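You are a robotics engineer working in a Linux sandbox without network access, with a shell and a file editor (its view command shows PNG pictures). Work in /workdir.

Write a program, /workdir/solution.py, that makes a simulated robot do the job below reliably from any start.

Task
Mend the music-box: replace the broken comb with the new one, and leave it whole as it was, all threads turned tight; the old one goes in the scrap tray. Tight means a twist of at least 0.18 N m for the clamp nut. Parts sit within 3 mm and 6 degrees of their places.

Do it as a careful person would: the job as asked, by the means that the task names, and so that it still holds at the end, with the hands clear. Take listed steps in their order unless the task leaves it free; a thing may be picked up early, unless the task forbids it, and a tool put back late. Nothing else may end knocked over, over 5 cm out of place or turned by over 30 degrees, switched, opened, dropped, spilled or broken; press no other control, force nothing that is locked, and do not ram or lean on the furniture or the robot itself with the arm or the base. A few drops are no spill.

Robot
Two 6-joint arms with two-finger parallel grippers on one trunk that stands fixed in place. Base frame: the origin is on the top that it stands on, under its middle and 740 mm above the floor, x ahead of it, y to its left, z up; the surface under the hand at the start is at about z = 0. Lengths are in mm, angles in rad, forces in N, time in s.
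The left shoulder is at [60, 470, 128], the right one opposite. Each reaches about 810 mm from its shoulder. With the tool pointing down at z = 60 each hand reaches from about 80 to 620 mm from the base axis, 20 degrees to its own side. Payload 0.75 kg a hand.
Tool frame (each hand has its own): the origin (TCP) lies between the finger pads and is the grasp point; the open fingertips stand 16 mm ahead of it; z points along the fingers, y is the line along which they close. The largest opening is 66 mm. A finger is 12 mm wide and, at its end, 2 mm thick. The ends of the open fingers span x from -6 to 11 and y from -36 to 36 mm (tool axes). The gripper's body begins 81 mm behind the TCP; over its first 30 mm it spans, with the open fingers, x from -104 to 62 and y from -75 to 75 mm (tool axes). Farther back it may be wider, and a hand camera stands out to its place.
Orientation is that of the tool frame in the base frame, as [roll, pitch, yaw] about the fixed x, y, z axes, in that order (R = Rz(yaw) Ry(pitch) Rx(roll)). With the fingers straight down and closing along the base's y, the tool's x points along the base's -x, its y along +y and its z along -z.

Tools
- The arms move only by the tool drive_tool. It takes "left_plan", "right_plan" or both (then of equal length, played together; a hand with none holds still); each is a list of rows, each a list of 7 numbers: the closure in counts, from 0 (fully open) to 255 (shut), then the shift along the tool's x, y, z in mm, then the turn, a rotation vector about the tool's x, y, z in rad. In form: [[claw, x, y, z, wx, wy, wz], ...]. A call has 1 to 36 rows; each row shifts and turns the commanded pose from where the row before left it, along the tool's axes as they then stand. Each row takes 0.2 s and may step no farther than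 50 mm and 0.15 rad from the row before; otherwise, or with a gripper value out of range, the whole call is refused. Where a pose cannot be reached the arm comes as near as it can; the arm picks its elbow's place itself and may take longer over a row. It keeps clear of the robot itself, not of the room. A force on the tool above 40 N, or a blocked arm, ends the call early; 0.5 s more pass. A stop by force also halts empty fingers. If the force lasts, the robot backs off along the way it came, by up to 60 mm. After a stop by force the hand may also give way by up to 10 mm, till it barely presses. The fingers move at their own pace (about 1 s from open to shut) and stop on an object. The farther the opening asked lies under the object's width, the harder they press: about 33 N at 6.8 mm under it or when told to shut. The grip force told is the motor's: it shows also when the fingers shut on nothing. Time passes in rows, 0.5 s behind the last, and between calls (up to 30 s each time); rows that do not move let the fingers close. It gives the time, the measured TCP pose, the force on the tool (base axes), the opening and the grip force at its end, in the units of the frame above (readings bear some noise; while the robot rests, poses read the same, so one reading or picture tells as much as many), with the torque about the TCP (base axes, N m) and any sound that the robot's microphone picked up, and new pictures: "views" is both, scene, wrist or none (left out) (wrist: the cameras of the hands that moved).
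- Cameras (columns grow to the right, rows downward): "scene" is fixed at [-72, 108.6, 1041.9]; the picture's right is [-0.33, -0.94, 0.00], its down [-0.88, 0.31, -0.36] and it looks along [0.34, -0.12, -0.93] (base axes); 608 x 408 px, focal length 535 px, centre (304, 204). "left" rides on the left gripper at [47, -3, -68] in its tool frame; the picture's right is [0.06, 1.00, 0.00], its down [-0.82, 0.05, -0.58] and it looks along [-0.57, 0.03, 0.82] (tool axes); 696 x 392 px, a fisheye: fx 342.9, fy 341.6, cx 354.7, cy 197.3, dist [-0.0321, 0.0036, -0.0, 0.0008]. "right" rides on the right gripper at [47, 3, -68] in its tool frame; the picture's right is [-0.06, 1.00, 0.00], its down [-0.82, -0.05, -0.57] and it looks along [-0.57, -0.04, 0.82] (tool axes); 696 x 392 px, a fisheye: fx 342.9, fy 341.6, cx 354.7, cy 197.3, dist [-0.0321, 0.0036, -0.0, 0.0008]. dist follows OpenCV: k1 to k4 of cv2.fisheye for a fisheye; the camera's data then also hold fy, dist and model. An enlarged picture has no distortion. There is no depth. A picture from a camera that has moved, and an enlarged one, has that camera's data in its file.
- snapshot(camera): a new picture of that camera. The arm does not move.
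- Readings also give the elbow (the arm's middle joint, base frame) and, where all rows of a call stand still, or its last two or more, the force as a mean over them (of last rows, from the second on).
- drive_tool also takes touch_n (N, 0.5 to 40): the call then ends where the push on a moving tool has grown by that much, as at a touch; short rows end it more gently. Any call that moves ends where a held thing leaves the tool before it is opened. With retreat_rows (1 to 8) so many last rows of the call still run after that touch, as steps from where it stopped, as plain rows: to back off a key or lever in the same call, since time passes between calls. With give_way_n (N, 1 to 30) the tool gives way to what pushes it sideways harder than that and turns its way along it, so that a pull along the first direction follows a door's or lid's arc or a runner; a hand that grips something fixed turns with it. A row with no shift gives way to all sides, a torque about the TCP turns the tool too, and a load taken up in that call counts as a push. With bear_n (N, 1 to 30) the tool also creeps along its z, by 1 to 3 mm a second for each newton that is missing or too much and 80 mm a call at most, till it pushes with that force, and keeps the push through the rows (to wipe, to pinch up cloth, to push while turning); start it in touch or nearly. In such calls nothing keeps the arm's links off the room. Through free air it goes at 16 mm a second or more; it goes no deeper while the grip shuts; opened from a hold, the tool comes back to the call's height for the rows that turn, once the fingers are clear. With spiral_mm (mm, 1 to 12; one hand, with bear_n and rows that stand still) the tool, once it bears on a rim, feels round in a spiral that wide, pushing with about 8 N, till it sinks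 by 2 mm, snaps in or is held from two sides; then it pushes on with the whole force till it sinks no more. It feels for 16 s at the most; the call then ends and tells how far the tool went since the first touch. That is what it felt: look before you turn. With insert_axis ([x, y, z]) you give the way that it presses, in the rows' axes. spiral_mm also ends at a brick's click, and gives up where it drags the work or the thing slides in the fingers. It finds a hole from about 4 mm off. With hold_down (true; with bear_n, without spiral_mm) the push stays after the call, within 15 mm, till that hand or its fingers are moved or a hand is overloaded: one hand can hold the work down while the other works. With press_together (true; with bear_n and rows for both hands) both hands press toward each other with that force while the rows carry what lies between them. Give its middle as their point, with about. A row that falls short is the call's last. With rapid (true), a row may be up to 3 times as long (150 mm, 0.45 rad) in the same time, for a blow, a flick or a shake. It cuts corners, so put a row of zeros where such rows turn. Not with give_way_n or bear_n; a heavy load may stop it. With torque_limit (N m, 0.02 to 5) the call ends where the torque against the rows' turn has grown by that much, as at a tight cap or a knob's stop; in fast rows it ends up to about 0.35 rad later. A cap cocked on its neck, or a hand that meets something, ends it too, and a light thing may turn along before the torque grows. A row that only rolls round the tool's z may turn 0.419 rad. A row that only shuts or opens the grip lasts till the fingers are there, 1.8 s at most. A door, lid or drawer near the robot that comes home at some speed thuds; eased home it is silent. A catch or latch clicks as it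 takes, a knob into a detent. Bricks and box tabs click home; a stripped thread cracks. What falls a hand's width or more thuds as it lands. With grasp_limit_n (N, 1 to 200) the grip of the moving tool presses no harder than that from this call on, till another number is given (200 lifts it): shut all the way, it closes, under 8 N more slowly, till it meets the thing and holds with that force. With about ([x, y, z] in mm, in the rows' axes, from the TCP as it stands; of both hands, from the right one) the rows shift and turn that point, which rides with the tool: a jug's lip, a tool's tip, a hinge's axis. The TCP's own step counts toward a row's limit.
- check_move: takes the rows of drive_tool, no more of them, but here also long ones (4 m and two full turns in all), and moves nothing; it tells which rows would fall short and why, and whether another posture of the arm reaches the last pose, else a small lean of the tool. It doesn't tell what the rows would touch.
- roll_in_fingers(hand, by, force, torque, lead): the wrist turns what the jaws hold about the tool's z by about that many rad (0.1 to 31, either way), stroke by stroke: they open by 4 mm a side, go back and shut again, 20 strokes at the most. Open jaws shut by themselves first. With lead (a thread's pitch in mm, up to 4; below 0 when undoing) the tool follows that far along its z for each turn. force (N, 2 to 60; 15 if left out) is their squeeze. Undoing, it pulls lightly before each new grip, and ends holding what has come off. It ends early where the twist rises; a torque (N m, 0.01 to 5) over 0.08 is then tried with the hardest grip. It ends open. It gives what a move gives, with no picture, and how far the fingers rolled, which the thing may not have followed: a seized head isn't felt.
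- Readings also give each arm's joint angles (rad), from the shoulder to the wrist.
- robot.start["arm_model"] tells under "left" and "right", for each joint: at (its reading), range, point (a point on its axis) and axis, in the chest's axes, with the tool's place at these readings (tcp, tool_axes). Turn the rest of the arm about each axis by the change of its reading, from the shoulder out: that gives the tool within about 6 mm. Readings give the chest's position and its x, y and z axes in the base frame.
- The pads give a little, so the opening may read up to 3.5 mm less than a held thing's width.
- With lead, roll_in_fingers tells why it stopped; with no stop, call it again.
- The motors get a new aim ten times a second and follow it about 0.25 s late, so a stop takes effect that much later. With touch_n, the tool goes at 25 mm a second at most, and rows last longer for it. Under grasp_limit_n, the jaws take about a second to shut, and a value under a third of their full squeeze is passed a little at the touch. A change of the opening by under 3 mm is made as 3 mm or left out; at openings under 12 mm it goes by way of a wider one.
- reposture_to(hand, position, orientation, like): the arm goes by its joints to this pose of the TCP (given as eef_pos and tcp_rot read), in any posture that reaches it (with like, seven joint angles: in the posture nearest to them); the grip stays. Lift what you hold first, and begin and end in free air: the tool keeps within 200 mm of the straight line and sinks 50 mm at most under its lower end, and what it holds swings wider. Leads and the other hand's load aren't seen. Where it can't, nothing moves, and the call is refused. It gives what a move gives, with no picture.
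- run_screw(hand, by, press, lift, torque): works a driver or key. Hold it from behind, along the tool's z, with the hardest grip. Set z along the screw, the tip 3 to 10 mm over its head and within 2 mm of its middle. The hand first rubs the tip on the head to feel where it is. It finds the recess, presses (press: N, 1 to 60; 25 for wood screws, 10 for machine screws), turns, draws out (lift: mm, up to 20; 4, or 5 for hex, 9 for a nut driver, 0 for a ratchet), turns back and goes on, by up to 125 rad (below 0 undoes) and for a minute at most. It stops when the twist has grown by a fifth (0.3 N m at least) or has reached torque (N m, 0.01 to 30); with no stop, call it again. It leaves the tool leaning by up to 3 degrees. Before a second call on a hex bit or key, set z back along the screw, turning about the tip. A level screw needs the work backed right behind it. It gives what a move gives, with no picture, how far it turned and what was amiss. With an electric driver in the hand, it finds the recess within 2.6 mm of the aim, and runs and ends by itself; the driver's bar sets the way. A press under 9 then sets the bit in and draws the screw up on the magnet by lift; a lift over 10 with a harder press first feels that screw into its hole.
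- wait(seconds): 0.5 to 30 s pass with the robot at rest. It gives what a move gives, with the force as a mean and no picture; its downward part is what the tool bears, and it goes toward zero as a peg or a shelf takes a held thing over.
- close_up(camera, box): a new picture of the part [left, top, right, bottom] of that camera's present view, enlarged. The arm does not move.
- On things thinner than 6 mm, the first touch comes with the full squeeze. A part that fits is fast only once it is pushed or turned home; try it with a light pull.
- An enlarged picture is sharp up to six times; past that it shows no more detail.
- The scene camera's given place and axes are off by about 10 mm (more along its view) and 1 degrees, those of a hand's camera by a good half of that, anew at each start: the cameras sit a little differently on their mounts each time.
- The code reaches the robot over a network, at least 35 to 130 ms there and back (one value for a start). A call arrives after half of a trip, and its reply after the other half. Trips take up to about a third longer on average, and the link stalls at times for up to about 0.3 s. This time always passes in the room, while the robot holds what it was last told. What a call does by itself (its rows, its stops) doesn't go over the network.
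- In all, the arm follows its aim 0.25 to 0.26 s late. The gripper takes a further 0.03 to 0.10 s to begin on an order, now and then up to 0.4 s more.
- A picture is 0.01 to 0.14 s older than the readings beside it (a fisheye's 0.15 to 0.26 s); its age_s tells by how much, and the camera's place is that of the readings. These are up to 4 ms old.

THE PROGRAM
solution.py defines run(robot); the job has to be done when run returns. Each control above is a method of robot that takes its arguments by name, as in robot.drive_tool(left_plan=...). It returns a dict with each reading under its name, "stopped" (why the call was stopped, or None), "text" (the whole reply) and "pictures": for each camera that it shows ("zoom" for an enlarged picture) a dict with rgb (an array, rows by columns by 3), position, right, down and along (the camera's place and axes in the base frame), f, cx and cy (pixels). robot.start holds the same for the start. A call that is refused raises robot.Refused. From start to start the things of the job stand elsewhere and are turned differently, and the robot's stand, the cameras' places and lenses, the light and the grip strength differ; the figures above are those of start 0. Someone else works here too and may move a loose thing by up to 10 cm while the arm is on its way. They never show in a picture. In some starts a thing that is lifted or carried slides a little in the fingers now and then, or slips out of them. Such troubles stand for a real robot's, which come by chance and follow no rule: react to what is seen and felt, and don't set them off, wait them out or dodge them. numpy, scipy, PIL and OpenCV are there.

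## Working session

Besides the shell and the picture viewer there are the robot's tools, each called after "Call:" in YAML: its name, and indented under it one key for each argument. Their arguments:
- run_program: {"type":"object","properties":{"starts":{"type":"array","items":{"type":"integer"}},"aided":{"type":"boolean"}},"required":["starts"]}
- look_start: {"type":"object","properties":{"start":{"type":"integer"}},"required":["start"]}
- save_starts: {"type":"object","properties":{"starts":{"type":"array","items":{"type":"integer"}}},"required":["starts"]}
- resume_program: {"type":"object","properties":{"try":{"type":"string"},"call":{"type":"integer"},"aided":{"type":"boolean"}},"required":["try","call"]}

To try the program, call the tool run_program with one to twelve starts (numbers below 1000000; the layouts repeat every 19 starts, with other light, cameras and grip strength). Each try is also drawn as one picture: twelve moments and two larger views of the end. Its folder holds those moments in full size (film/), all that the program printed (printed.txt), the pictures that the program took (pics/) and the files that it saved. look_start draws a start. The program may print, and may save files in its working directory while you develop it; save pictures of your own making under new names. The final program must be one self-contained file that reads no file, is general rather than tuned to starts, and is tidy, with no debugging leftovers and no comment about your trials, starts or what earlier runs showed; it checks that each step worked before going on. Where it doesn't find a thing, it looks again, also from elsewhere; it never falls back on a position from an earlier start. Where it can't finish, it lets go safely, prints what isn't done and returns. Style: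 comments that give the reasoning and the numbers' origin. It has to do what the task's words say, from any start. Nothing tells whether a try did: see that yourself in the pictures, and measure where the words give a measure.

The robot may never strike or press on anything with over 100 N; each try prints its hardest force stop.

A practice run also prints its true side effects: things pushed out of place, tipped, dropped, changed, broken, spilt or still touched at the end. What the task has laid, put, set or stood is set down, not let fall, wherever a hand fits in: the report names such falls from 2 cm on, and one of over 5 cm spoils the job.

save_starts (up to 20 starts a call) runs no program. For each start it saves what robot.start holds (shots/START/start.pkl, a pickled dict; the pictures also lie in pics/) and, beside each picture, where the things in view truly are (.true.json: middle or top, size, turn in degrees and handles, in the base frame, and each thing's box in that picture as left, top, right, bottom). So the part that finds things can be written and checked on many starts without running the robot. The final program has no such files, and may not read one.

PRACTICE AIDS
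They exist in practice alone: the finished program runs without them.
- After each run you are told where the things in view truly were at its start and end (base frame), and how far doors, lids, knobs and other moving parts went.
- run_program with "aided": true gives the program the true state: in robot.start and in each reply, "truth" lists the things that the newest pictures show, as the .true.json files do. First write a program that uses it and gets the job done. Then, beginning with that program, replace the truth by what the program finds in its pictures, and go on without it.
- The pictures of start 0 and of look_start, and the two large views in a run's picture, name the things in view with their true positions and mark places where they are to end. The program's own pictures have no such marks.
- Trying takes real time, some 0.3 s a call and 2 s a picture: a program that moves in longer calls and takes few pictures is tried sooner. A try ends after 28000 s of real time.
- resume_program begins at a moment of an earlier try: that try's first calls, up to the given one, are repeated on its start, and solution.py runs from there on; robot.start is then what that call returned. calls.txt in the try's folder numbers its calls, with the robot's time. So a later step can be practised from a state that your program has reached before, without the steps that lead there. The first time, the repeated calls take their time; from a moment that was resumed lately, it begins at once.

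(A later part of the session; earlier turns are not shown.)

```bash
cd /workdir && wc -l src/* && cat src/10_geometry.py src/40_hand.py
```

```text
   86 src/10_geometry.py
  335 src/20_vision.py
  313 src/30_models.py
  256 src/40_hand.py
  190 src/50_sight.py
  464 src/60_handling.py
  268 src/70_job.py
 1912 total
import copy
import functools
import itertools
import math

import cv2
import numpy as np
from scipy.spatial.transform import Rotation


# ---------------------------------------------------------------- geometry
# Poses are 4 x 4 matrices, lengths mm, angles rad.

def pose(rot=None, pos=(0, 0, 0)):
    m = np.eye(4)
    if rot is not None:
        m[:3, :3] = rot
    m[:3, 3] = pos
    return m


def shift(x=0.0, y=0.0, z=0.0):
    return pose(pos=(x, y, z))


def turn(vector):
    return cv2.Rodrigues(np.asarray(vector, float))[0]


def turn_vector(rot):
    return Rotation.from_matrix(rot[:3, :3]).as_rotvec()


def twist(v):
    """The pose that shifts by v[:3] and turns by the rotation vector v[3:]."""
    return pose(turn(v[3:]), v[:3])


def as_twist(m):
    return np.r_[m[:3, 3], turn_vector(m)]


def flat(x, y, heading, z=0.0):
    return twist([x, y, z, 0, 0, heading])


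def inverse(m):
    return pose(m[:3, :3].T, -m[:3, :3].T @ m[:3, 3])


def apply(m, points):
    return np.asarray(points, float) @ m[:3, :3].T + m[:3, 3]


def apart(a, b):
    """The level distance between two poses."""
    return np.linalg.norm(a[:2, 3] - b[:2, 3])


def heading_of(m):
    return math.atan2(m[1, 0], m[0, 0])


def tilt_of(m):
    return math.acos(np.clip(m[2, 2], -1, 1))


def wrap(angle):
    return (angle + math.pi) % (2 * math.pi) - math.pi


def unit(v):
    v = np.asarray(v, float)
    return v / (np.linalg.norm(v, axis=-1, keepdims=True) + 1e-12)


def levelling(m):
    """The smallest turn that sets a pose's z upright."""
    axis = np.cross(m[:3, 2], [0, 0, 1])
    return turn(unit(axis) * tilt_of(m))


def downward(pos, heading):
    """A tool pose with the fingers straight down and the tool's x (the camera's side) at that heading."""
    c, s = math.cos(heading), math.sin(heading)
    return pose([[c, s, 0], [s, -c, 0], [0, 0, -1]], pos)


# ---------------------------------------------------------------- the arms

OPENING = 66.0
ROLL_LIMIT = 3.05
# The readings list seven joints, of which the third is a blank.
JOINTS = [0, 1, 3, 4, 5, 6]
# The joints stick within 5 to 14 mrad of their aim, the last one has play besides. Those that stand still while the
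# hand goes down are shaken loose before a fine move, by these shares of a swing that dies away.
SHAKE = np.array([0.8, 0, 0, 1, 0, 1.7])
# How far each joint trails its aim while it moves (rad), from stepping it to and fro.
DRAG = np.array([0.0022, 0.012, 0.008, 0.0035, 0.005, 0.0015])
# A wall may stand this close beside a shoulder.
ELBOW_ROOM = 105.0


class Hand:
    """An arm with its gripper and camera. It takes and gives true poses, and allows for the readings' error."""

    def __init__(self, robot, side, readings):
        self.robot, self.side, self.readings = robot, side, readings
        self.sign = 1 if side == 'left' else -1
        arm = readings['arm_model'][side]
        chest = pose(np.transpose(readings['chest axes']), readings['chest position'])
        self.joint_zero = np.array(arm['at'])[JOINTS]
        self.joint_points = apply(chest, arm['point'])[JOINTS]
        self.joint_axes = unit(np.array(arm['axis']) @ chest[:3, :3].T)[JOINTS]
        self.shoulder = self.joint_points[0, :2]
        # The camera's place on the gripper as the robot's description gives it; calibrate() refines it.
        s = self.sign
        axes = np.column_stack([[0.06 * s, 0.9982, 0], [-0.817, 0.049 * s, -0.5745], [-0.5735, 0.035 * s, 0.8185]])
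        self.mount = pose(Rotation.from_matrix(axes).as_matrix(), [47, -2.8 * s, -68.1])
        self.error_turn, self.error_shift = np.eye(3), np.zeros(3)
        self.claw = 255 * (1 - self.gap / OPENING)
        self.anchored_at, self.calibrated = None, False
        # Where the arm has been told to be, and how far each joint trails that.
        self.aim, self.lag = self.read, np.zeros(6)

    def reading(self, name):
        return np.array(self.readings[f'{self.side}_{name}'])

    @property
    def gap(self):
        return float(self.reading('finger_gap'))

    @property
    def read(self):
        return pose(Rotation.from_euler('xyz', self.reading('tcp_rot')).as_matrix(), self.reading('eef_pos'))

    def bearing(self, point):
        away = np.asarray(point)[:2] - self.shoulder
        return math.atan2(away[1], away[0])

    def distance(self, point):
        return np.linalg.norm(np.asarray(point)[:2] - self.shoulder)

    def error_at(self, point):
        """The readings' error sits mostly in the wrist, so it swings round the shoulder with the arm."""
        swing = turn([0, 0, self.bearing(point)])
        return swing @ self.error_turn @ swing.T, swing @ self.error_shift

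    @property
    def tool(self):
        read = self.read
        rot, pos = self.error_at(read[:3, 3])
        return pose(rot @ read[:3, :3], read[:3, 3] + pos)

    place = tool

    def as_read(self, target):
        point = target[:3, 3]
        for _ in range(3):
            rot, pos = self.error_at(point)
            point = target[:3, 3] - pos
        return pose(rot.T @ target[:3, :3], point)

    def anchor(self, seen, known):
        """Learns the readings' error from a thing that shows at one pose and is known to be at another."""
        true, read = known @ inverse(seen) @ self.tool, self.read
        swing = turn([0, 0, self.bearing(read[:3, 3])])
        self.error_turn = swing.T @ true[:3, :3] @ read[:3, :3].T @ swing
        self.error_shift = swing.T @ (true[:3, 3] - read[:3, 3])
        self.anchored_at = read

    def doubt(self):
        """How far the tool may be from where it is thought to be (mm, rad): this grows with the way since the last anchor."""
        if self.anchored_at is None:
            return 12.0, 0.06
        way = as_twist(inverse(self.anchored_at) @ self.read)
        way = np.linalg.norm(way[:3]) + 60 * np.linalg.norm(way[3:])
        return min(0.8 + 0.04 * way, 8.0), min(0.008 + 0.00015 * way, 0.035)

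    def roll_for(self, target):
        """The last joint's angle at a downward pose: 0 with the camera on the shoulder's side."""
        return wrap(heading_of(target) - self.bearing(target[:3, 3]) - math.pi)

    @staticmethod
    def reach(height):
        """How far from its shoulder the arm can hold the fingers down: its joints' model, less 10 mm for sag and error."""
        return math.sqrt(595 ** 2 - (height + 72) ** 2)

    def overhang(self, point):
        """How far the elbow stands out beside the shoulder. It is 85 mm thick, and both links are 303 mm long."""
        distance, height = self.distance(point), point[2] + 72
        rise = math.atan2(height, distance) + math.acos(min(math.hypot(distance, height) / 606, 1))
        return (85 - 303 * math.cos(rise)) * abs(math.sin(self.bearing(point)))

    def within_reach(self, target):
        """The nearest pose that the arm reaches. Above the work it also keeps its elbow in."""
        away = target[:2, 3] - self.shoulder
        while target[2, 3] > 110 and self.overhang(target[:3, 3]) > ELBOW_ROOM:
            target = shift(*5 * unit(away)) @ target
        return shift(*unit(away) * min(0, self.reach(target[2, 3]) - np.linalg.norm(away))) @ target

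    def strain(self, target):
        """Under 1 if the arm can work at a pose and 40 mm over it; the less, the easier."""
        # What counts is the wrist, 185 mm behind the TCP.
        over, roll = apply(target, [0, 0, -185]) + [0, 0, 40 - 185], self.roll_for(target)
        # By check_move the gripper meets the arm's foot 125 mm from the shoulder, and at 175 mm when it stands across.
        nearest = 140 + min(70 * abs(math.sin(roll)), 50)
        # Likewise it meets the trunk, a post on the base axis, when the middle of its body is 100 mm from there.
        body = apply(target, [-25, 0, -100])
        return max(self.distance(over) / self.reach(over[2]), nearest / self.distance(over), 103 / np.hypot(*body[:2]),
                   min(self.overhang(over) / ELBOW_ROOM, 0.98), abs(roll) / (ROLL_LIMIT - 0.25))

    def jacobian(self):
        """How the tool shifts and turns (base axes) with each joint."""
        link, columns = np.eye(4), []
        changes = self.reading('joint angles')[JOINTS] - self.joint_zero
        for point, axis, change in zip(self.joint_points, self.joint_axes, changes):
            along = link[:3, :3] @ axis
            columns.append(np.r_[np.cross(along, self.read[:3, 3] - apply(link, point)), along])
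            link = link @ shift(*point) @ pose(turn(axis * change)) @ shift(*-point)
        return np.transpose(columns)

    def call(self, control, **arguments):
        reply = getattr(self.robot, control)(**arguments)
        self.readings.update(reply)
        if reply.get('stopped') or 'bear_n' in arguments:
            # These set the aim back to where the arm is.
            self.aim, self.lag = self.read, np.zeros(6)
        return reply

    def play(self, rows, **options):
        for row in rows:
            self.aim = self.aim @ twist(row[1:])
        return self.call('drive_tool', **{f'{self.side}_plan': rows}, **options)['stopped']

    def rows(self, poses, step, turn_step):
        """Rows of drive_tool that lead from the present reading through these poses, also given as read."""
        rows, here = [], self.read
        for there in poses:
            whole = inverse(here) @ there
            rotation = turn_vector(whole)
            n = max(1, math.ceil(max(np.linalg.norm(whole[:3, 3]) / step, np.linalg.norm(rotation) / turn_step)))
            rows += [[round(self.claw), *map(float, turn(-rotation * k / n) @ whole[:3, 3] / n), *map(float, rotation / n)]
                     for k in range(n)]
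            here = there
        return rows

    def drive(self, poses, step=30.0, turn_step=0.12, **options):
        """Goes through poses given as read. Returns why it was stopped, or None."""
        start, rows = self.read, self.rows(poses, step, turn_step)
        for first in range(0, len(rows), 36):
            stopped = self.play(rows[first:first + 36], **options)
            if stopped:
                return stopped
        for here, there in zip([start] + poses, poses):
            self.lag = np.clip(self.lag + self.joint_change(here, there), -DRAG, DRAG)
        return None

    def glide(self, poses, *steps):
        """A move through free air. Where it ends, the joints trail their aim by their drag alone."""
        stopped = self.drive(poses, *steps)
        self.aim = self.with_joints(self.read, self.lag)
        return stopped

    def relax(self):
        """Takes back what the arm was told and has not done. It then neither pushes nor creeps on."""
        self.drive([self.read @ inverse(self.aim) @ self.read])
        self.lag = np.zeros(6)

    def joint_change(self, here, there):
        return np.linalg.solve(self.jacobian(), np.r_[there[:3, 3] - here[:3, 3], turn_vector(there[:3, :3] @ here[:3, :3].T)])

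    def with_joints(self, place, change):
        motion = self.jacobian() @ change
        return pose(turn(motion[3:]) @ place[:3, :3], place[:3, 3] + motion[:3])

    def creep(self, target, **options):
        """A short straight move. Joints that turn back are first led through their drag, or the hand would stray by 4 mm."""
        start, end = self.read, self.as_read(target)
        change = self.joint_change(start, end)
        lead = np.where(np.abs(change) > 0.0015, DRAG * np.sign(change) - self.lag, 0)
        return self.drive([self.with_joints(start, lead), self.with_joints(end, lead)], **options)

    def nudge(self, x=0.0, y=0.0, z=0.0, **options):
        return self.drive([shift(x, y, z) @ self.read], **options)

    def way_to(self, target):
        """Poses along a long straight move. The hand rolls the way that keeps its last joint in range."""
        start = self.tool
        roll = self.roll_for(target) - self.roll_for(start) + wrap(self.bearing(target[:3, 3]) - self.bearing(start[:3, 3]))
        lean = turn_vector(turn([0, 0, -roll]) @ target[:3, :3] @ start[:3, :3].T)
        n = max(1, math.ceil(max(abs(roll) / 0.11, np.linalg.norm(target[:2, 3] - start[:2, 3]) / 20)))
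        return [pose(turn([0, 0, roll * k]) @ turn(lean * k) @ start[:3, :3], (1 - k) * start[:3, 3] + k * target[:3, 3])
                for k in np.arange(n + 1) / n]

    def approach(self, target, gain=1.0):
        """A fine move in free air, good to about half a millimetre: comes down on the target from 16 mm above."""
        end = self.read @ twist(gain * as_twist(inverse(self.read) @ self.as_read(target)))
        heights = (16, 16, 13, 10, 7.5, 5.5, 4, 2.5, 1.5, 0.5)
        swings = np.geomspace(0.026, 0.007, len(heights)) * (-1) ** np.arange(len(heights))
        path = [shift(z=z) @ self.with_joints(end, a * SHAKE) for z, a in zip(heights, swings)]
        return self.glide(path + [end])

    def roll(self, angle, rise=0.0, step=0.4, **options):
        """Turns about the fingers' axis, anticlockwise as seen from above."""
        n = max(1, math.ceil(abs(angle) / step))
        return self.play([[round(self.claw), 0, 0, -rise / n, 0, 0, -angle / n]] * n, **options)

    def feel_down(self):
        """Bears lightly on what is under the load and feels round in a spiral till it sinks."""
        self.play([[round(self.claw), 0, 0, 0, 0, 0, 0]] * 2, bear_n=4, spiral_mm=3)

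    def open_to(self, gap, **options):
        self.claw = 255 * (1 - gap / OPENING)
        self.drive([self.read], **options)

    def look(self):
        """A new picture from the hand's camera. Pictures come 0.2 s late, so the arm settles first."""
        self.call('wait', seconds=0.5)
        return View(self.call('snapshot', camera=self.side)['pictures'][self.side], self.tool @ self.mount)

    def without_fingers(self, view):
        view = view.copy()
        for sign in (-1, 1):
            a, b, c, d, e = view.seen(self.tool, finger_corners(self.gap, sign))
            # From their roots the fingers run on to the picture's side and bottom.
            far = view.picture['cx'] + sign * 400
            view.cover(np.array([a, b, c, d, e, 3 * e - 2 * d, [far, 500], [far, a[1] - 8], a + [sign * 40, -8]]), 3)
        return view

    def calibrate(self):
        """Finds where the camera sits from the outline of the fingers at two openings."""
        sightings = []
        for gap in (24.0, 50.0):
            self.open_to(gap)
            view, edges = View(self.look().picture, np.eye(4)), finger_edges(self.gap).moved(inverse(self.mount))
            sightings.append((view, lambda eye, edges=edges: edges))
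        # Cameras sit off by about 3 mm across their view, 7 mm along it and a third of a degree.
        starts = search(*sightings[-1], np.eye(4), lattice((12, 12, 21), (1.5, 1.5, 3)), span=5)
        best = max((fit(sightings, np.eye(4), [3, 3, 7] + [0.006] * 3, start=start) for _, start in starts), key=lambda f: f.score)
        if best.share > 0.6:
            self.mount, self.calibrated = self.mount @ inverse(best.place), True
```

```bash
cd /workdir && cat src/60_handling.py
```

```text
# ---------------------------------------------------------------- getting about, taking and putting

# From this height of the TCP a hand's camera takes in most of the box.
OVERVIEW = 200.0
ASIDES = ((0, 0), (0, 70), (0, -70), (-70, 0))
# The corners of the fingertips when they are open for a part.
TIP_SPOTS = np.array([[x, y, TIP] for x in (-8, 12) for y in (-24, 0, 24)], float)


# The lowest corners of the gripper's body.
BODY_SPOTS = np.array([[x, y, -81] for x in (-104, -20, 62) for y in (-75, 0, 75)], float)


def underside(part, pitch=20.0):
    """Points on a part's lower faces, that far apart at the most."""
    def spread(a, b):
        return np.linspace(a, b, math.ceil((b - a) / pitch) + 1)
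    return np.array([[x, y, block[4]] for block in part.blocks for x in spread(*block[:2]) for y in spread(*block[2:4])])


def open_fingers(width):
    """Points on the fingers when they are open for a part of that width."""
    root, tip = FINGER[0], FINGER[1]
    return np.array([[x, side * (width / 2 + 5.5 + y), z] for k in (0, 0.15, 0.3, 0.6, 1) for _, back, z in [tip + k * (root - tip)]
                     for x in (-2 - 12 * k, 3, 9 + 6 * k) for y in (0, back) for side in (-1, 1)])


class Handling(World):
    """The moves that every step is made of."""

    # Room under a hand on its way: this allows for the arm's sag and for a comb that droops.
    clearance = 18.0

    def obstacles(self, points, but):
        """For each block of the other things: the height of its top, and how far the points are beside it (or within it)."""
        for thing in self.things:
            if thing is not but and thing.known:
                x, y, _ = apply(inverse(thing.place), points).T
                for x0, x1, y0, y1, _, top in thing.bulk:
                    dx, dy = np.maximum(x0 - x, x - x1), np.maximum(y0 - y, y - y1)
                    beside = np.where((dx > 0) & (dy > 0), np.hypot(dx, dy), np.maximum(dx, dy))
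                    yield apply(thing.place, np.column_stack([x.clip(x0, x1), y.clip(y0, y1), 0 * x + top]))[:, 2], beside

    def floor_under(self, points, but=None, margin=30.0):
        """The height of what stands under or near each point. The margin covers the readings' error."""
        return functools.reduce(np.maximum, (top * (beside < margin) for top, beside in self.obstacles(points, but)), np.zeros(len(points)))

    def room(self, part, grip):
        """How much room the open fingers have round a part, up to 5 mm."""
        points = apply(part.tool_at(grip), open_fingers(part.width_at(grip)))
        if points[:, 2].min() < -1:
            return -20.0
        return min(5.0, *(np.maximum(beside, 3 * (points[:, 2] - top + 1)).min() for top, beside in self.obstacles(points, part)))

    def travel(self, hand, target):
        """Goes to a pose, with the other hand out of the way."""
        for other in self.hands:
            if other is not hand:
                self.rest(other)
        self.go(hand, target)

    def go(self, hand, target):
        """Goes to a pose over whatever lies between. A load is carried slowly and no higher than it must be."""
        part = self.load(hand)
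        spots = np.concatenate([TIP_SPOTS, BODY_SPOTS] + ([apply(part.local, underside(part))] if part else []))
        way = hand.way_to(target)
        ends = way[0][2, 3], target[2, 3]
        heights = []
        for place in way:
            points = apply(place, spots)
            needed = place[2, 3] + (self.floor_under(points, part) + self.clearance - points[:, 2]).max()
            heights.append(max(needed, max(ends) if part is None else min(ends)))
        heights = [max(heights[max(k - 1, 0):k + 2]) for k in range(len(way))]
        way = [shift(z=z - place[2, 3]) @ place for z, place in zip(heights, way)] + [target]
        way = [hand.as_read(hand.within_reach(place)) for place in (way if part else way[:-2:2] + way[-2:])]
        stopped = hand.glide(way, *((21.0, 0.115) if part else (45.0, 0.14)))
        self.check_hold(hand)
        if stopped:
            # Whatever it met, it gets off it upward and keeps higher from now on.
            self.clearance += 10
            hand.nudge(z=40, step=8)
            raise Trouble(f'the {hand.side} arm was stopped on its way')

    def rest(self, hand):
        """Takes a hand out to its own side, clear of the other arm and of the scene camera's view."""
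        target = downward([360, hand.shoulder[1], 250], math.pi)
        if np.linalg.norm(hand.read[:3, 3] - target[:3, 3]) > 40:
            self.go(hand, target)

    def hover_over(self, hand, point, heading, aside=(0, 0), height=OVERVIEW):
        """The fingers leave the view clear from under the camera to 80 mm behind the TCP."""
        if np.hypot(*point[:2]) < 130:
            heading = math.atan2(point[1], point[0])
        target = shift(*aside) @ downward([*point[:2], height], heading) @ shift(25)
        # It keeps off the trunk and the leaflet.
        target[:2, 3] *= max(1, 150 / np.hypot(*target[:2, 3]))
        target[0, 3] = min(target[0, 3], 400)
        self.travel(hand, target)

    def find(self, hand, thing):
        """Sees a thing from where the hand is, or else from above and from round about."""
        if self.see(hand, thing):
            return
        heading = heading_of(hand.tool)
        for aside in ASIDES:
            self.hover_over(hand, thing.place[:3, 3], heading, aside)
            if self.see(hand, thing):
                return
        thing.lost_by = hand
        raise Trouble(f'the {thing.name} is not where it was')

    def lookouts(self, thing):
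        """Takes a hand to one place after another from where a thing may show, and gives that hand and the place.

        First comes where the thing last was, then where the scene camera hints at it, and then the whole table.
        """
        if thing.lost_by:
            hand, last = thing.lost_by, laid_flat(thing.place, 0)
            hand.open_to(OPENING)
            heading = heading_of(hand.tool)
            for aside in ASIDES:
                self.hover_over(hand, last[:3, 3], heading, aside)
                yield hand, last
        for hand in self.hands:
            self.rest(hand)
        hints = self.hints(thing)[:3]
        everywhere = [flat(x, y, math.pi / 2) for y in (-400, -250, -100, 100, 250, 400) for x in (220, 400)]
        for guess, aside in [(hint, aside) for aside in ASIDES[:3] for hint in hints] + [(spot, (0, 0)) for spot in everywhere]:
            hand = min(self.hands, key=lambda h: h.distance(guess[:3, 3]))
            # The picture is widest across the camera's side.
            across = min((guess @ downward([0, 0, 0], end * math.pi / 2) for end in (-1, 1)), key=lambda tool: abs(hand.roll_for(tool)))
            self.hover_over(hand, guess[:3, 3], heading_of(across), aside)
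            yield hand, guess

    def locate(self, thing):
        """Finds a thing that stands on the table."""
        last = thing.local
        for hand, guess in self.lookouts(thing):
            thing.local, thing.seen_by = guess, None
            if self.see_standing(hand, thing, self.without_others(self.look(hand), thing)):
                thing.lost_by = None
                return
            thing.local = last
        raise Trouble(f'the {thing.name} is nowhere to be seen')

    def retrieve(self, part):
        """Finds a part that has got away. What looks like it from above is then looked at from close by."""
        part.give(None)
        part.seen_by, tried = None, []
        for hand, last in self.lookouts(part):
            found = self.fallen(hand, part, last[:3, 3], 120, 2.0, tried)
            if found:
                middle = found[2][:3, 3]
                tried.append(found[2])
                height = max(middle[2] + (70 if isinstance(part, Nut) else 110), self.floor_under(middle[None], part, 60)[0] + 45)
                self.hover_over(hand, middle, heading_of(hand.tool), height=height)
                found = self.fallen(hand, part, middle, 20, 1.0)
            if found and found[0] > SURE + 0.05:
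                self.settle(part, *found[1:])
                part.seen_by, part.lost_by = hand, None
                return
        raise Trouble(f'the {part.name} is nowhere to be seen')

    def fallen(self, hand, part, point, reach, step, but=()):
        """The likeliest way in which a part lies near a point, by a new picture: its score, posture and place, or None."""
        view = self.look(hand)
        near = [thing for thing in (self.box, self.tray) if np.linalg.norm(thing.place[:2, 3] - point[:2]) < 260]
        any(self.see_standing(hand, thing, view) for thing in near)
        for other in self.things:
            if other is not part and other.known and type(other) is type(part):
                view = view.without(other.place, other.blocks)
        found, doubt = [], [10, 10, 8, 0.1, 0.1, 0.1]
        for posture in part.postures:
            part.lie(posture)
            for height in (2, 25, 45, 62) if self.box in near else (2,):
                fits = self.sweep(view, part, np.r_[point[:2], height], reach, part.headings(), step, doubt)
                if posture == 1:
                    # Seen edge on, a nut's two sides are easily mixed up.
                    fits += [fit([(view, self.model(part))], f.place @ flat(0, 0, math.pi), doubt, WIDE) for f in fits[:2]]
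                # Of two fits that are as good, the one that leans less is the likelier.
                found += [(f.score - 0.2 * tilt_of(f.place), posture, f.place) for f in fits if self.may_be(view, part, f)
                          and self.can_lie(part, f.place) and all(apart(f.place, other) > 15 for other in but)]
        found.sort(key=lambda f: -f[0])
        self.note(hand, 'fallen', part, found)
        return found[0] if found else None

    def lies_free(self, part, place):
        return not self.floor_under(apply(place, underside(part, 5)), part, 4).any()

    def can_lie(self, part, place):
        """Whether a part at this place is neither in the air nor within something, and has something to lean on if it leans."""
        points = apply(place, underside(part, 5))
        over = points[:, 2] - self.floor_under(points, part, 1)
        return over.min() < 15 and np.median(over) > -15 and tilt_of(place) < (0.25 if self.lies_free(part, place) else 0.9)

    def settle(self, part, posture, place):
        """Works out what a part that was seen at this place lies on."""
        part.lie(posture)
        place = facing_as_before(part, place)
        floors = self.floor_under(apply(place, underside(part, 5)), part, 1)
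        height = floors[floors < place[2, 3] + 6].max(initial=0)
        level = tilt_of(place) < (0.15 if isinstance(part, Nut) else 0.07) and abs(place[2, 3] - height) < 6
        if level and not height or self.lies_free(part, place):
            part.give(None, laid_flat(place, 0))
        else:
            holder = min((self.box, self.tray), key=lambda thing: apart(thing.place, place) - 50 * (thing is self.box))
            part.give(holder, inverse(holder.place) @ (laid_flat(place, height) if level else place))

    def line_up(self, hand, thing, aim, miss, rounds=6):
        """Brings the hand to the pose aim(), looking at the thing after each move, till miss() is under 1 or the rounds are up."""
        for _ in range(12):
            self.find(hand, thing)
            target = aim()
            if hand.strain(target) > 1.06:
                raise Trouble(f"the {thing.name} is out of the {hand.side} hand's reach")
            off = as_twist(inverse(target) @ hand.tool)
            if np.linalg.norm(off[:2]) > 20 or abs(off[2]) > 50 or abs(off[5]) > 0.2:
                self.travel(hand, shift(z=30) @ target)
                continue
            rounds -= 1
            # The demands ease as the rounds go by.
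            if miss(off) < 1 + 0.1 * (5 - rounds) or rounds < 0:
                return
            # Each approach scatters anew, so a small error is only made up in part.
            hand.approach(target, 1.0 if np.linalg.norm(off[:3]) > 3 else 0.7)
        raise Trouble(f'the {hand.side} hand does not get to the {thing.name}')

    def reach_for(self, hand, part, grip):
        """Puts the open fingers round a part."""
        part.width = part.width_at(grip)
        hand.open_to(part.width + 11)
        first_look = part.tool_at(grip)
        if part.on_studs and not isinstance(part, Nut):
            # Seen along its length the box only tells where it is by its end, so the first look is from out there.
            first_look = first_look @ shift(120 - abs(grip[0, 3]))
        if apart(first_look, hand.tool) > 40 or part.holder is None:
            height = OVERVIEW if part.holder else 100 if isinstance(part, Nut) else 150
            self.travel(hand, shift(z=height - first_look[2, 3]) @ first_look)
        # A comb's ledge is come at from outside.
        outside = shift(6 if isinstance(part, Comb) else 0)
        askew = 0.3 if not part.swing else 0.06 if isinstance(part, Nut) else 0.015
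        self.line_up(hand, part, lambda: shift(z=15) @ part.tool_at(grip) @ outside,
                     lambda off: np.abs(off / [1.5, 1.0, 4, 0.02, 0.02, askew]).max())
        if isinstance(part, Comb):
            self.nestle(hand, part, grip)
            return
        for gain in (1.0, 0.6):
            high = (hand.tool - part.tool_at(grip))[2, 3]
            if high > 1.2 and hand.nudge(z=-gain * high, step=3, touch_n=10.0):
                hand.nudge(z=2)
                break
        self.note(hand, 'down', part, as_twist(inverse(part.tool_at(grip)) @ hand.tool))

    def nestle(self, hand, comb, grip):
        """Slides a finger's flank up to the teeth's plate. The tips stay off the table: touching, they would jam."""
        hand.creep(comb.place @ grip @ shift(5, 0, -2.5), step=3)
        for attempt in range(4):
            if not self.see(hand, comb):
                raise Trouble(f'the {comb.name} does not show between the fingers')
            off = as_twist(inverse(comb.place @ grip) @ hand.tool)
            self.note(hand, 'nestle', comb, off)
            if attempt and off[0] < 0.7 and abs(off[1]) < 2.2 and -1.3 < off[2] < 0.9:
                return
            hand.creep(comb.place @ grip @ shift(-1.5), step=2)

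    def shut_on(self, hand, part, grip):
        """Grips a part, and measures how it sits in the fingers."""
        hand.open_to(0)
        gap = hand.gap
        if abs(gap - part.width) > 2.5:
            self.let_go(hand, part)
            part.lost_by = None if part.on_studs else hand
            raise Trouble(f'the jaws shut to {gap:.1f} mm on the {part.name}')
        # A part that is pushed against the studs would jam on them.
        hand.relax()
        part.give(hand)
        if isinstance(part, Nut):
            # The jaws centre a nut and square it up.
            part.local = shift(z=part.local[2, 3] - inverse(grip)[2, 3]) @ inverse(grip)
        part.as_gripped = part.local
        self.look(hand)

    def take(self, hand, part, grip):
        """Picks a part up, clear of the studs. A comb that hangs badly is put back while it is still low."""
        self.reach_for(hand, part, grip)
        holder, place = part.holder, part.place
        height = max(STUD_TOP + 8 - place[2, 3], 16) if holder is self.box else 16
        self.shut_on(hand, part, grip)
        self.lift(hand, 12)
        self.look(hand)
        # A comb that is pinched on its ledge hangs within a degree or two, and the jaws read within 0.7 mm.
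        askew = np.abs(turn_vector(part.local @ grip))
        if isinstance(part, Comb) and (max(askew[1:]) > 0.055 or abs(hand.gap - part.width) > 0.85):
            self.set_down(hand, place, holder)
            raise Trouble(f'the {part.name} does not hang well in the fingers')
        self.lift(hand, height - 12)
        if height > 16:
            self.look(hand)

    def lift(self, hand, height):
        hand.creep(shift(z=height) @ hand.tool, step=2.5)
        self.check_hold(hand)

    def let_go(self, hand, part):
        """Opens the jaws and takes them up and away."""
        hand.open_to(part.width + 12)
        hand.creep(hand.tool @ shift(3 if isinstance(part, Comb) else 0, 0, -6), step=3)
        hand.nudge(z=26, step=9)

    def foot(self, hand):
        """The height of the load's underside where the fingers hold it."""
        part = self.load(hand)
        return apply(part.place, apply(inverse(part.local), [0, 0, TIP]) * [1, 1, 0])[2]

    def lower(self, hand, height):
        """Goes down till the load's foot is at that height, or meets something. Tells whether it met something."""
        for _ in range(3):
            way = self.foot(hand) - height
            if way < 0.6:
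                break
            # 6 N lie just over what the joints' friction adds to the reading during a steady descent.
            stopped = hand.nudge(z=-way, step=1.0, touch_n=6.0)
            self.check_hold(hand)
            if stopped:
                return True
        return False

    def set_down(self, hand, place, holder=None):
        """Lowers the load from just above onto its place, and lets go."""
        part = self.load(hand)
        for _ in range(3):
            # The joints' friction can pass for a touch; a real one comes at about the right height.
            self.lower(hand, place[2, 3] - 15)
            if self.foot(hand) < place[2, 3] + 5:
                break
        self.note(hand, 'set down', part, np.array([self.foot(hand) - place[2, 3]]))
        lies = laid_flat(part.place, place[2, 3])
        part.give(holder)
        part.place, part.seen_by = lies, hand
        self.let_go(hand, part)

    def ways(self, part, places):
        """The hands and grips that serve a part at all these places, easiest first."""
        options = [(max(hand.strain(place @ grip) for place in places), hand, grip) for hand in self.hands for grip in part.grips]
        return [(hand, grip) for strain, hand, grip in sorted(options, key=lambda option: option[0]) if strain < 1]

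    def ways_out(self, part):
        """The hands and grips that can take a part from where it lies. Room for the fingers counts more than ease."""
        options = [(hand.strain(part.tool_at(grip)), self.room(part, grip), hand, grip) for hand in self.hands for grip in part.holds()]
        options = sorted((option for option in options if option[0] < 1.05), key=lambda o: o[0] + (o[0] > 1) - o[1] / 5)
        return [(hand, grip) for _, room, hand, grip in options if room > options[0][1] - 2]

    def is_bare(self, points, but, margin):
        """Whether a hand can work low over these points. The trunk, the arms' feet and the leaflet stand round the table."""
        return (np.hypot(*points[:, :2].T).min() > 110 and points[:, 0].max() < 420 and np.abs(points[:, 1]).max() < 540
                and min(hand.distance(point) for hand in self.hands for point in points) > 130
                and np.all(self.floor_under(points, but, margin) <= np.maximum(points[:, 2] - 15, 0)))

    def free_spot(self, part, ways, suits=None):
        """The nearest place on the bare table that suits and to which one of these hands and grips can take a part, with that way."""
        now = part.place
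        spots = [flat(x, y, heading_of(now) + turned) for x in range(110, 331, 20) for y in range(-440, 441, 20)
                 for turned in np.radians(range(-180, 180, 20))]
        spots.sort(key=lambda spot: apart(spot, now) + 60 * abs(wrap(heading_of(spot) - heading_of(now))))
        outline = np.concatenate([underside(part), *(apply(grip, TIP_SPOTS) for grip in part.grips)])
        for margin, ease in ((40, 0.92), (25, 0.97), (10, 1.02)):
            for spot in spots:
                points, tcps = apply(spot, outline), apply(spot, [grip[:3, 3] for grip in part.grips])
                # The gripper reaches 105 mm from the TCP, and must keep off the trunk, the arms' feet and the leaflet.
                if np.hypot(*tcps[:, :2].T).min() < 175 or tcps[:, 0].max() > 315 or points[:, 0].max() > 350:
                    continue
                if min(hand.distance(tcp) for hand in self.hands for tcp in tcps) < 200 or self.floor_under(points, part, margin).any():
                    continue
                able = next(((hand, grip) for hand, grip in ways if hand.strain(spot @ grip) < ease), None)
                if able and (suits is None or suits(spot, ease)):
                    return spot, *able
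        raise Trouble(f'there is no room to put the {part.name} down')

    def put_at(self, hand, spot):
        part = self.load(hand)
        self.travel(hand, shift(z=22) @ spot @ inverse(part.local))
        self.set_down(hand, spot)
        if isinstance(part, Nut):
            # It may have toppled.
            part.lost_by = hand
            self.retrieve(part)
        else:
            self.find(hand, part)

    def shift_to(self, part, suits):
        spot, hand, grip = self.free_spot(part, self.ways_out(part), suits)
        self.take(hand, part, grip)
        self.put_at(hand, spot)

    def lay_aside(self, part, onward):
        """Puts a part on the table, at a spot from which it can be taken to one of the onward places."""
        self.shift_to(part, lambda spot, ease: any(
            hand.strain(spot @ grip) < ease for place in onward for hand, grip in self.ways(part, [spot, place])))

    def turner(self, nut, spot, ease=1.0):
        """The hand that has reach and room to give a nut at this spot a quarter turn, or None.

        The hand slants across its arm. Slanting along it, the wrist would straighten and flip over.
        """
        first = spot @ nut.turning_grip()
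        tools = [first, first @ twist([0, 0, 0, 0, -math.pi / 2, 0])]
        if self.is_bare(np.concatenate([apply(tool, BODY_SPOTS) for tool in tools]), nut, 15):
            for hand in self.hands:
                if 0.9 < abs(hand.roll_for(first)) < 2.0 and max(map(hand.strain, tools)) < ease:
                    return hand
        return None

    def stand_up(self, nut):
        """Turns a fallen nut upright on the table, a quarter turn at a time."""
        for _ in range(6):
            if not nut.posture:
                return
            if nut.posture == 2 and nut.holder is None:
                # On its face it can be taken from any side.
                nut.local = max((nut.local @ flat(0, 0, turned) for turned in np.radians(range(0, 360, 20))),
                                key=lambda spot: self.turner(nut, spot) is not None)
            hand = nut.holder is None and self.turner(nut, nut.place)
            if not hand:
                self.shift_to(nut, lambda spot, ease: self.turner(nut, spot, ease - 0.05))
                continue
            spot, shape = nut.place, nut.shape
            self.take(hand, nut, nut.turning_grip())
            nut.lie(nut.posture - 1)
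            nut.local = nut.as_gripped = nut.local @ shape @ inverse(nut.shape)
            self.put_at(hand, spot)
        raise Trouble(f'the {nut.name} does not stand upright')

    def bring(self, part, places):
        """Takes a part in a hand and grip that serve for one of these places; if none does, by way of the table."""
        def options():
            if not part.swing:
                part.local = part.local @ flat(0, 0, heading_of(places[0]) - heading_of(part.place))
            return [(hand, grip, place) for place in places for hand, grip in self.ways(part, [part.place, place]) if self.room(part, grip) > -1]
        if not options() or isinstance(part, Nut) and tilt_of(part.local) > 0.1:
            self.lay_aside(part, places)
        if not options() or part.posture:
            raise Trouble(f'the {part.name} cannot be taken as it lies')
        hand, grip, place = min(options(), key=lambda o: max(o[0].strain(o[2] @ o[1]), o[0].strain(part.place @ o[1])))
        self.take(hand, part, grip)
        return hand, grip, place

    def free_hands(self):
        """Sets down what a hand still holds, and gets empty fingers clear of what they were at."""
        for hand in self.hands:
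            part = self.load(hand)
            if part:
                grip = inverse(part.local)
                self.put_at(hand, self.free_spot(part, [(hand, grip)])[0])
            elif hand.tool[2, 3] < 120:
                hand.open_to(36)
                hand.nudge(z=30, step=6)

    def recover(self):
        self.free_hands()
        for thing in self.things:
            if thing.lost_by:
                (self.retrieve if isinstance(thing, Part) else self.locate)(thing)
```

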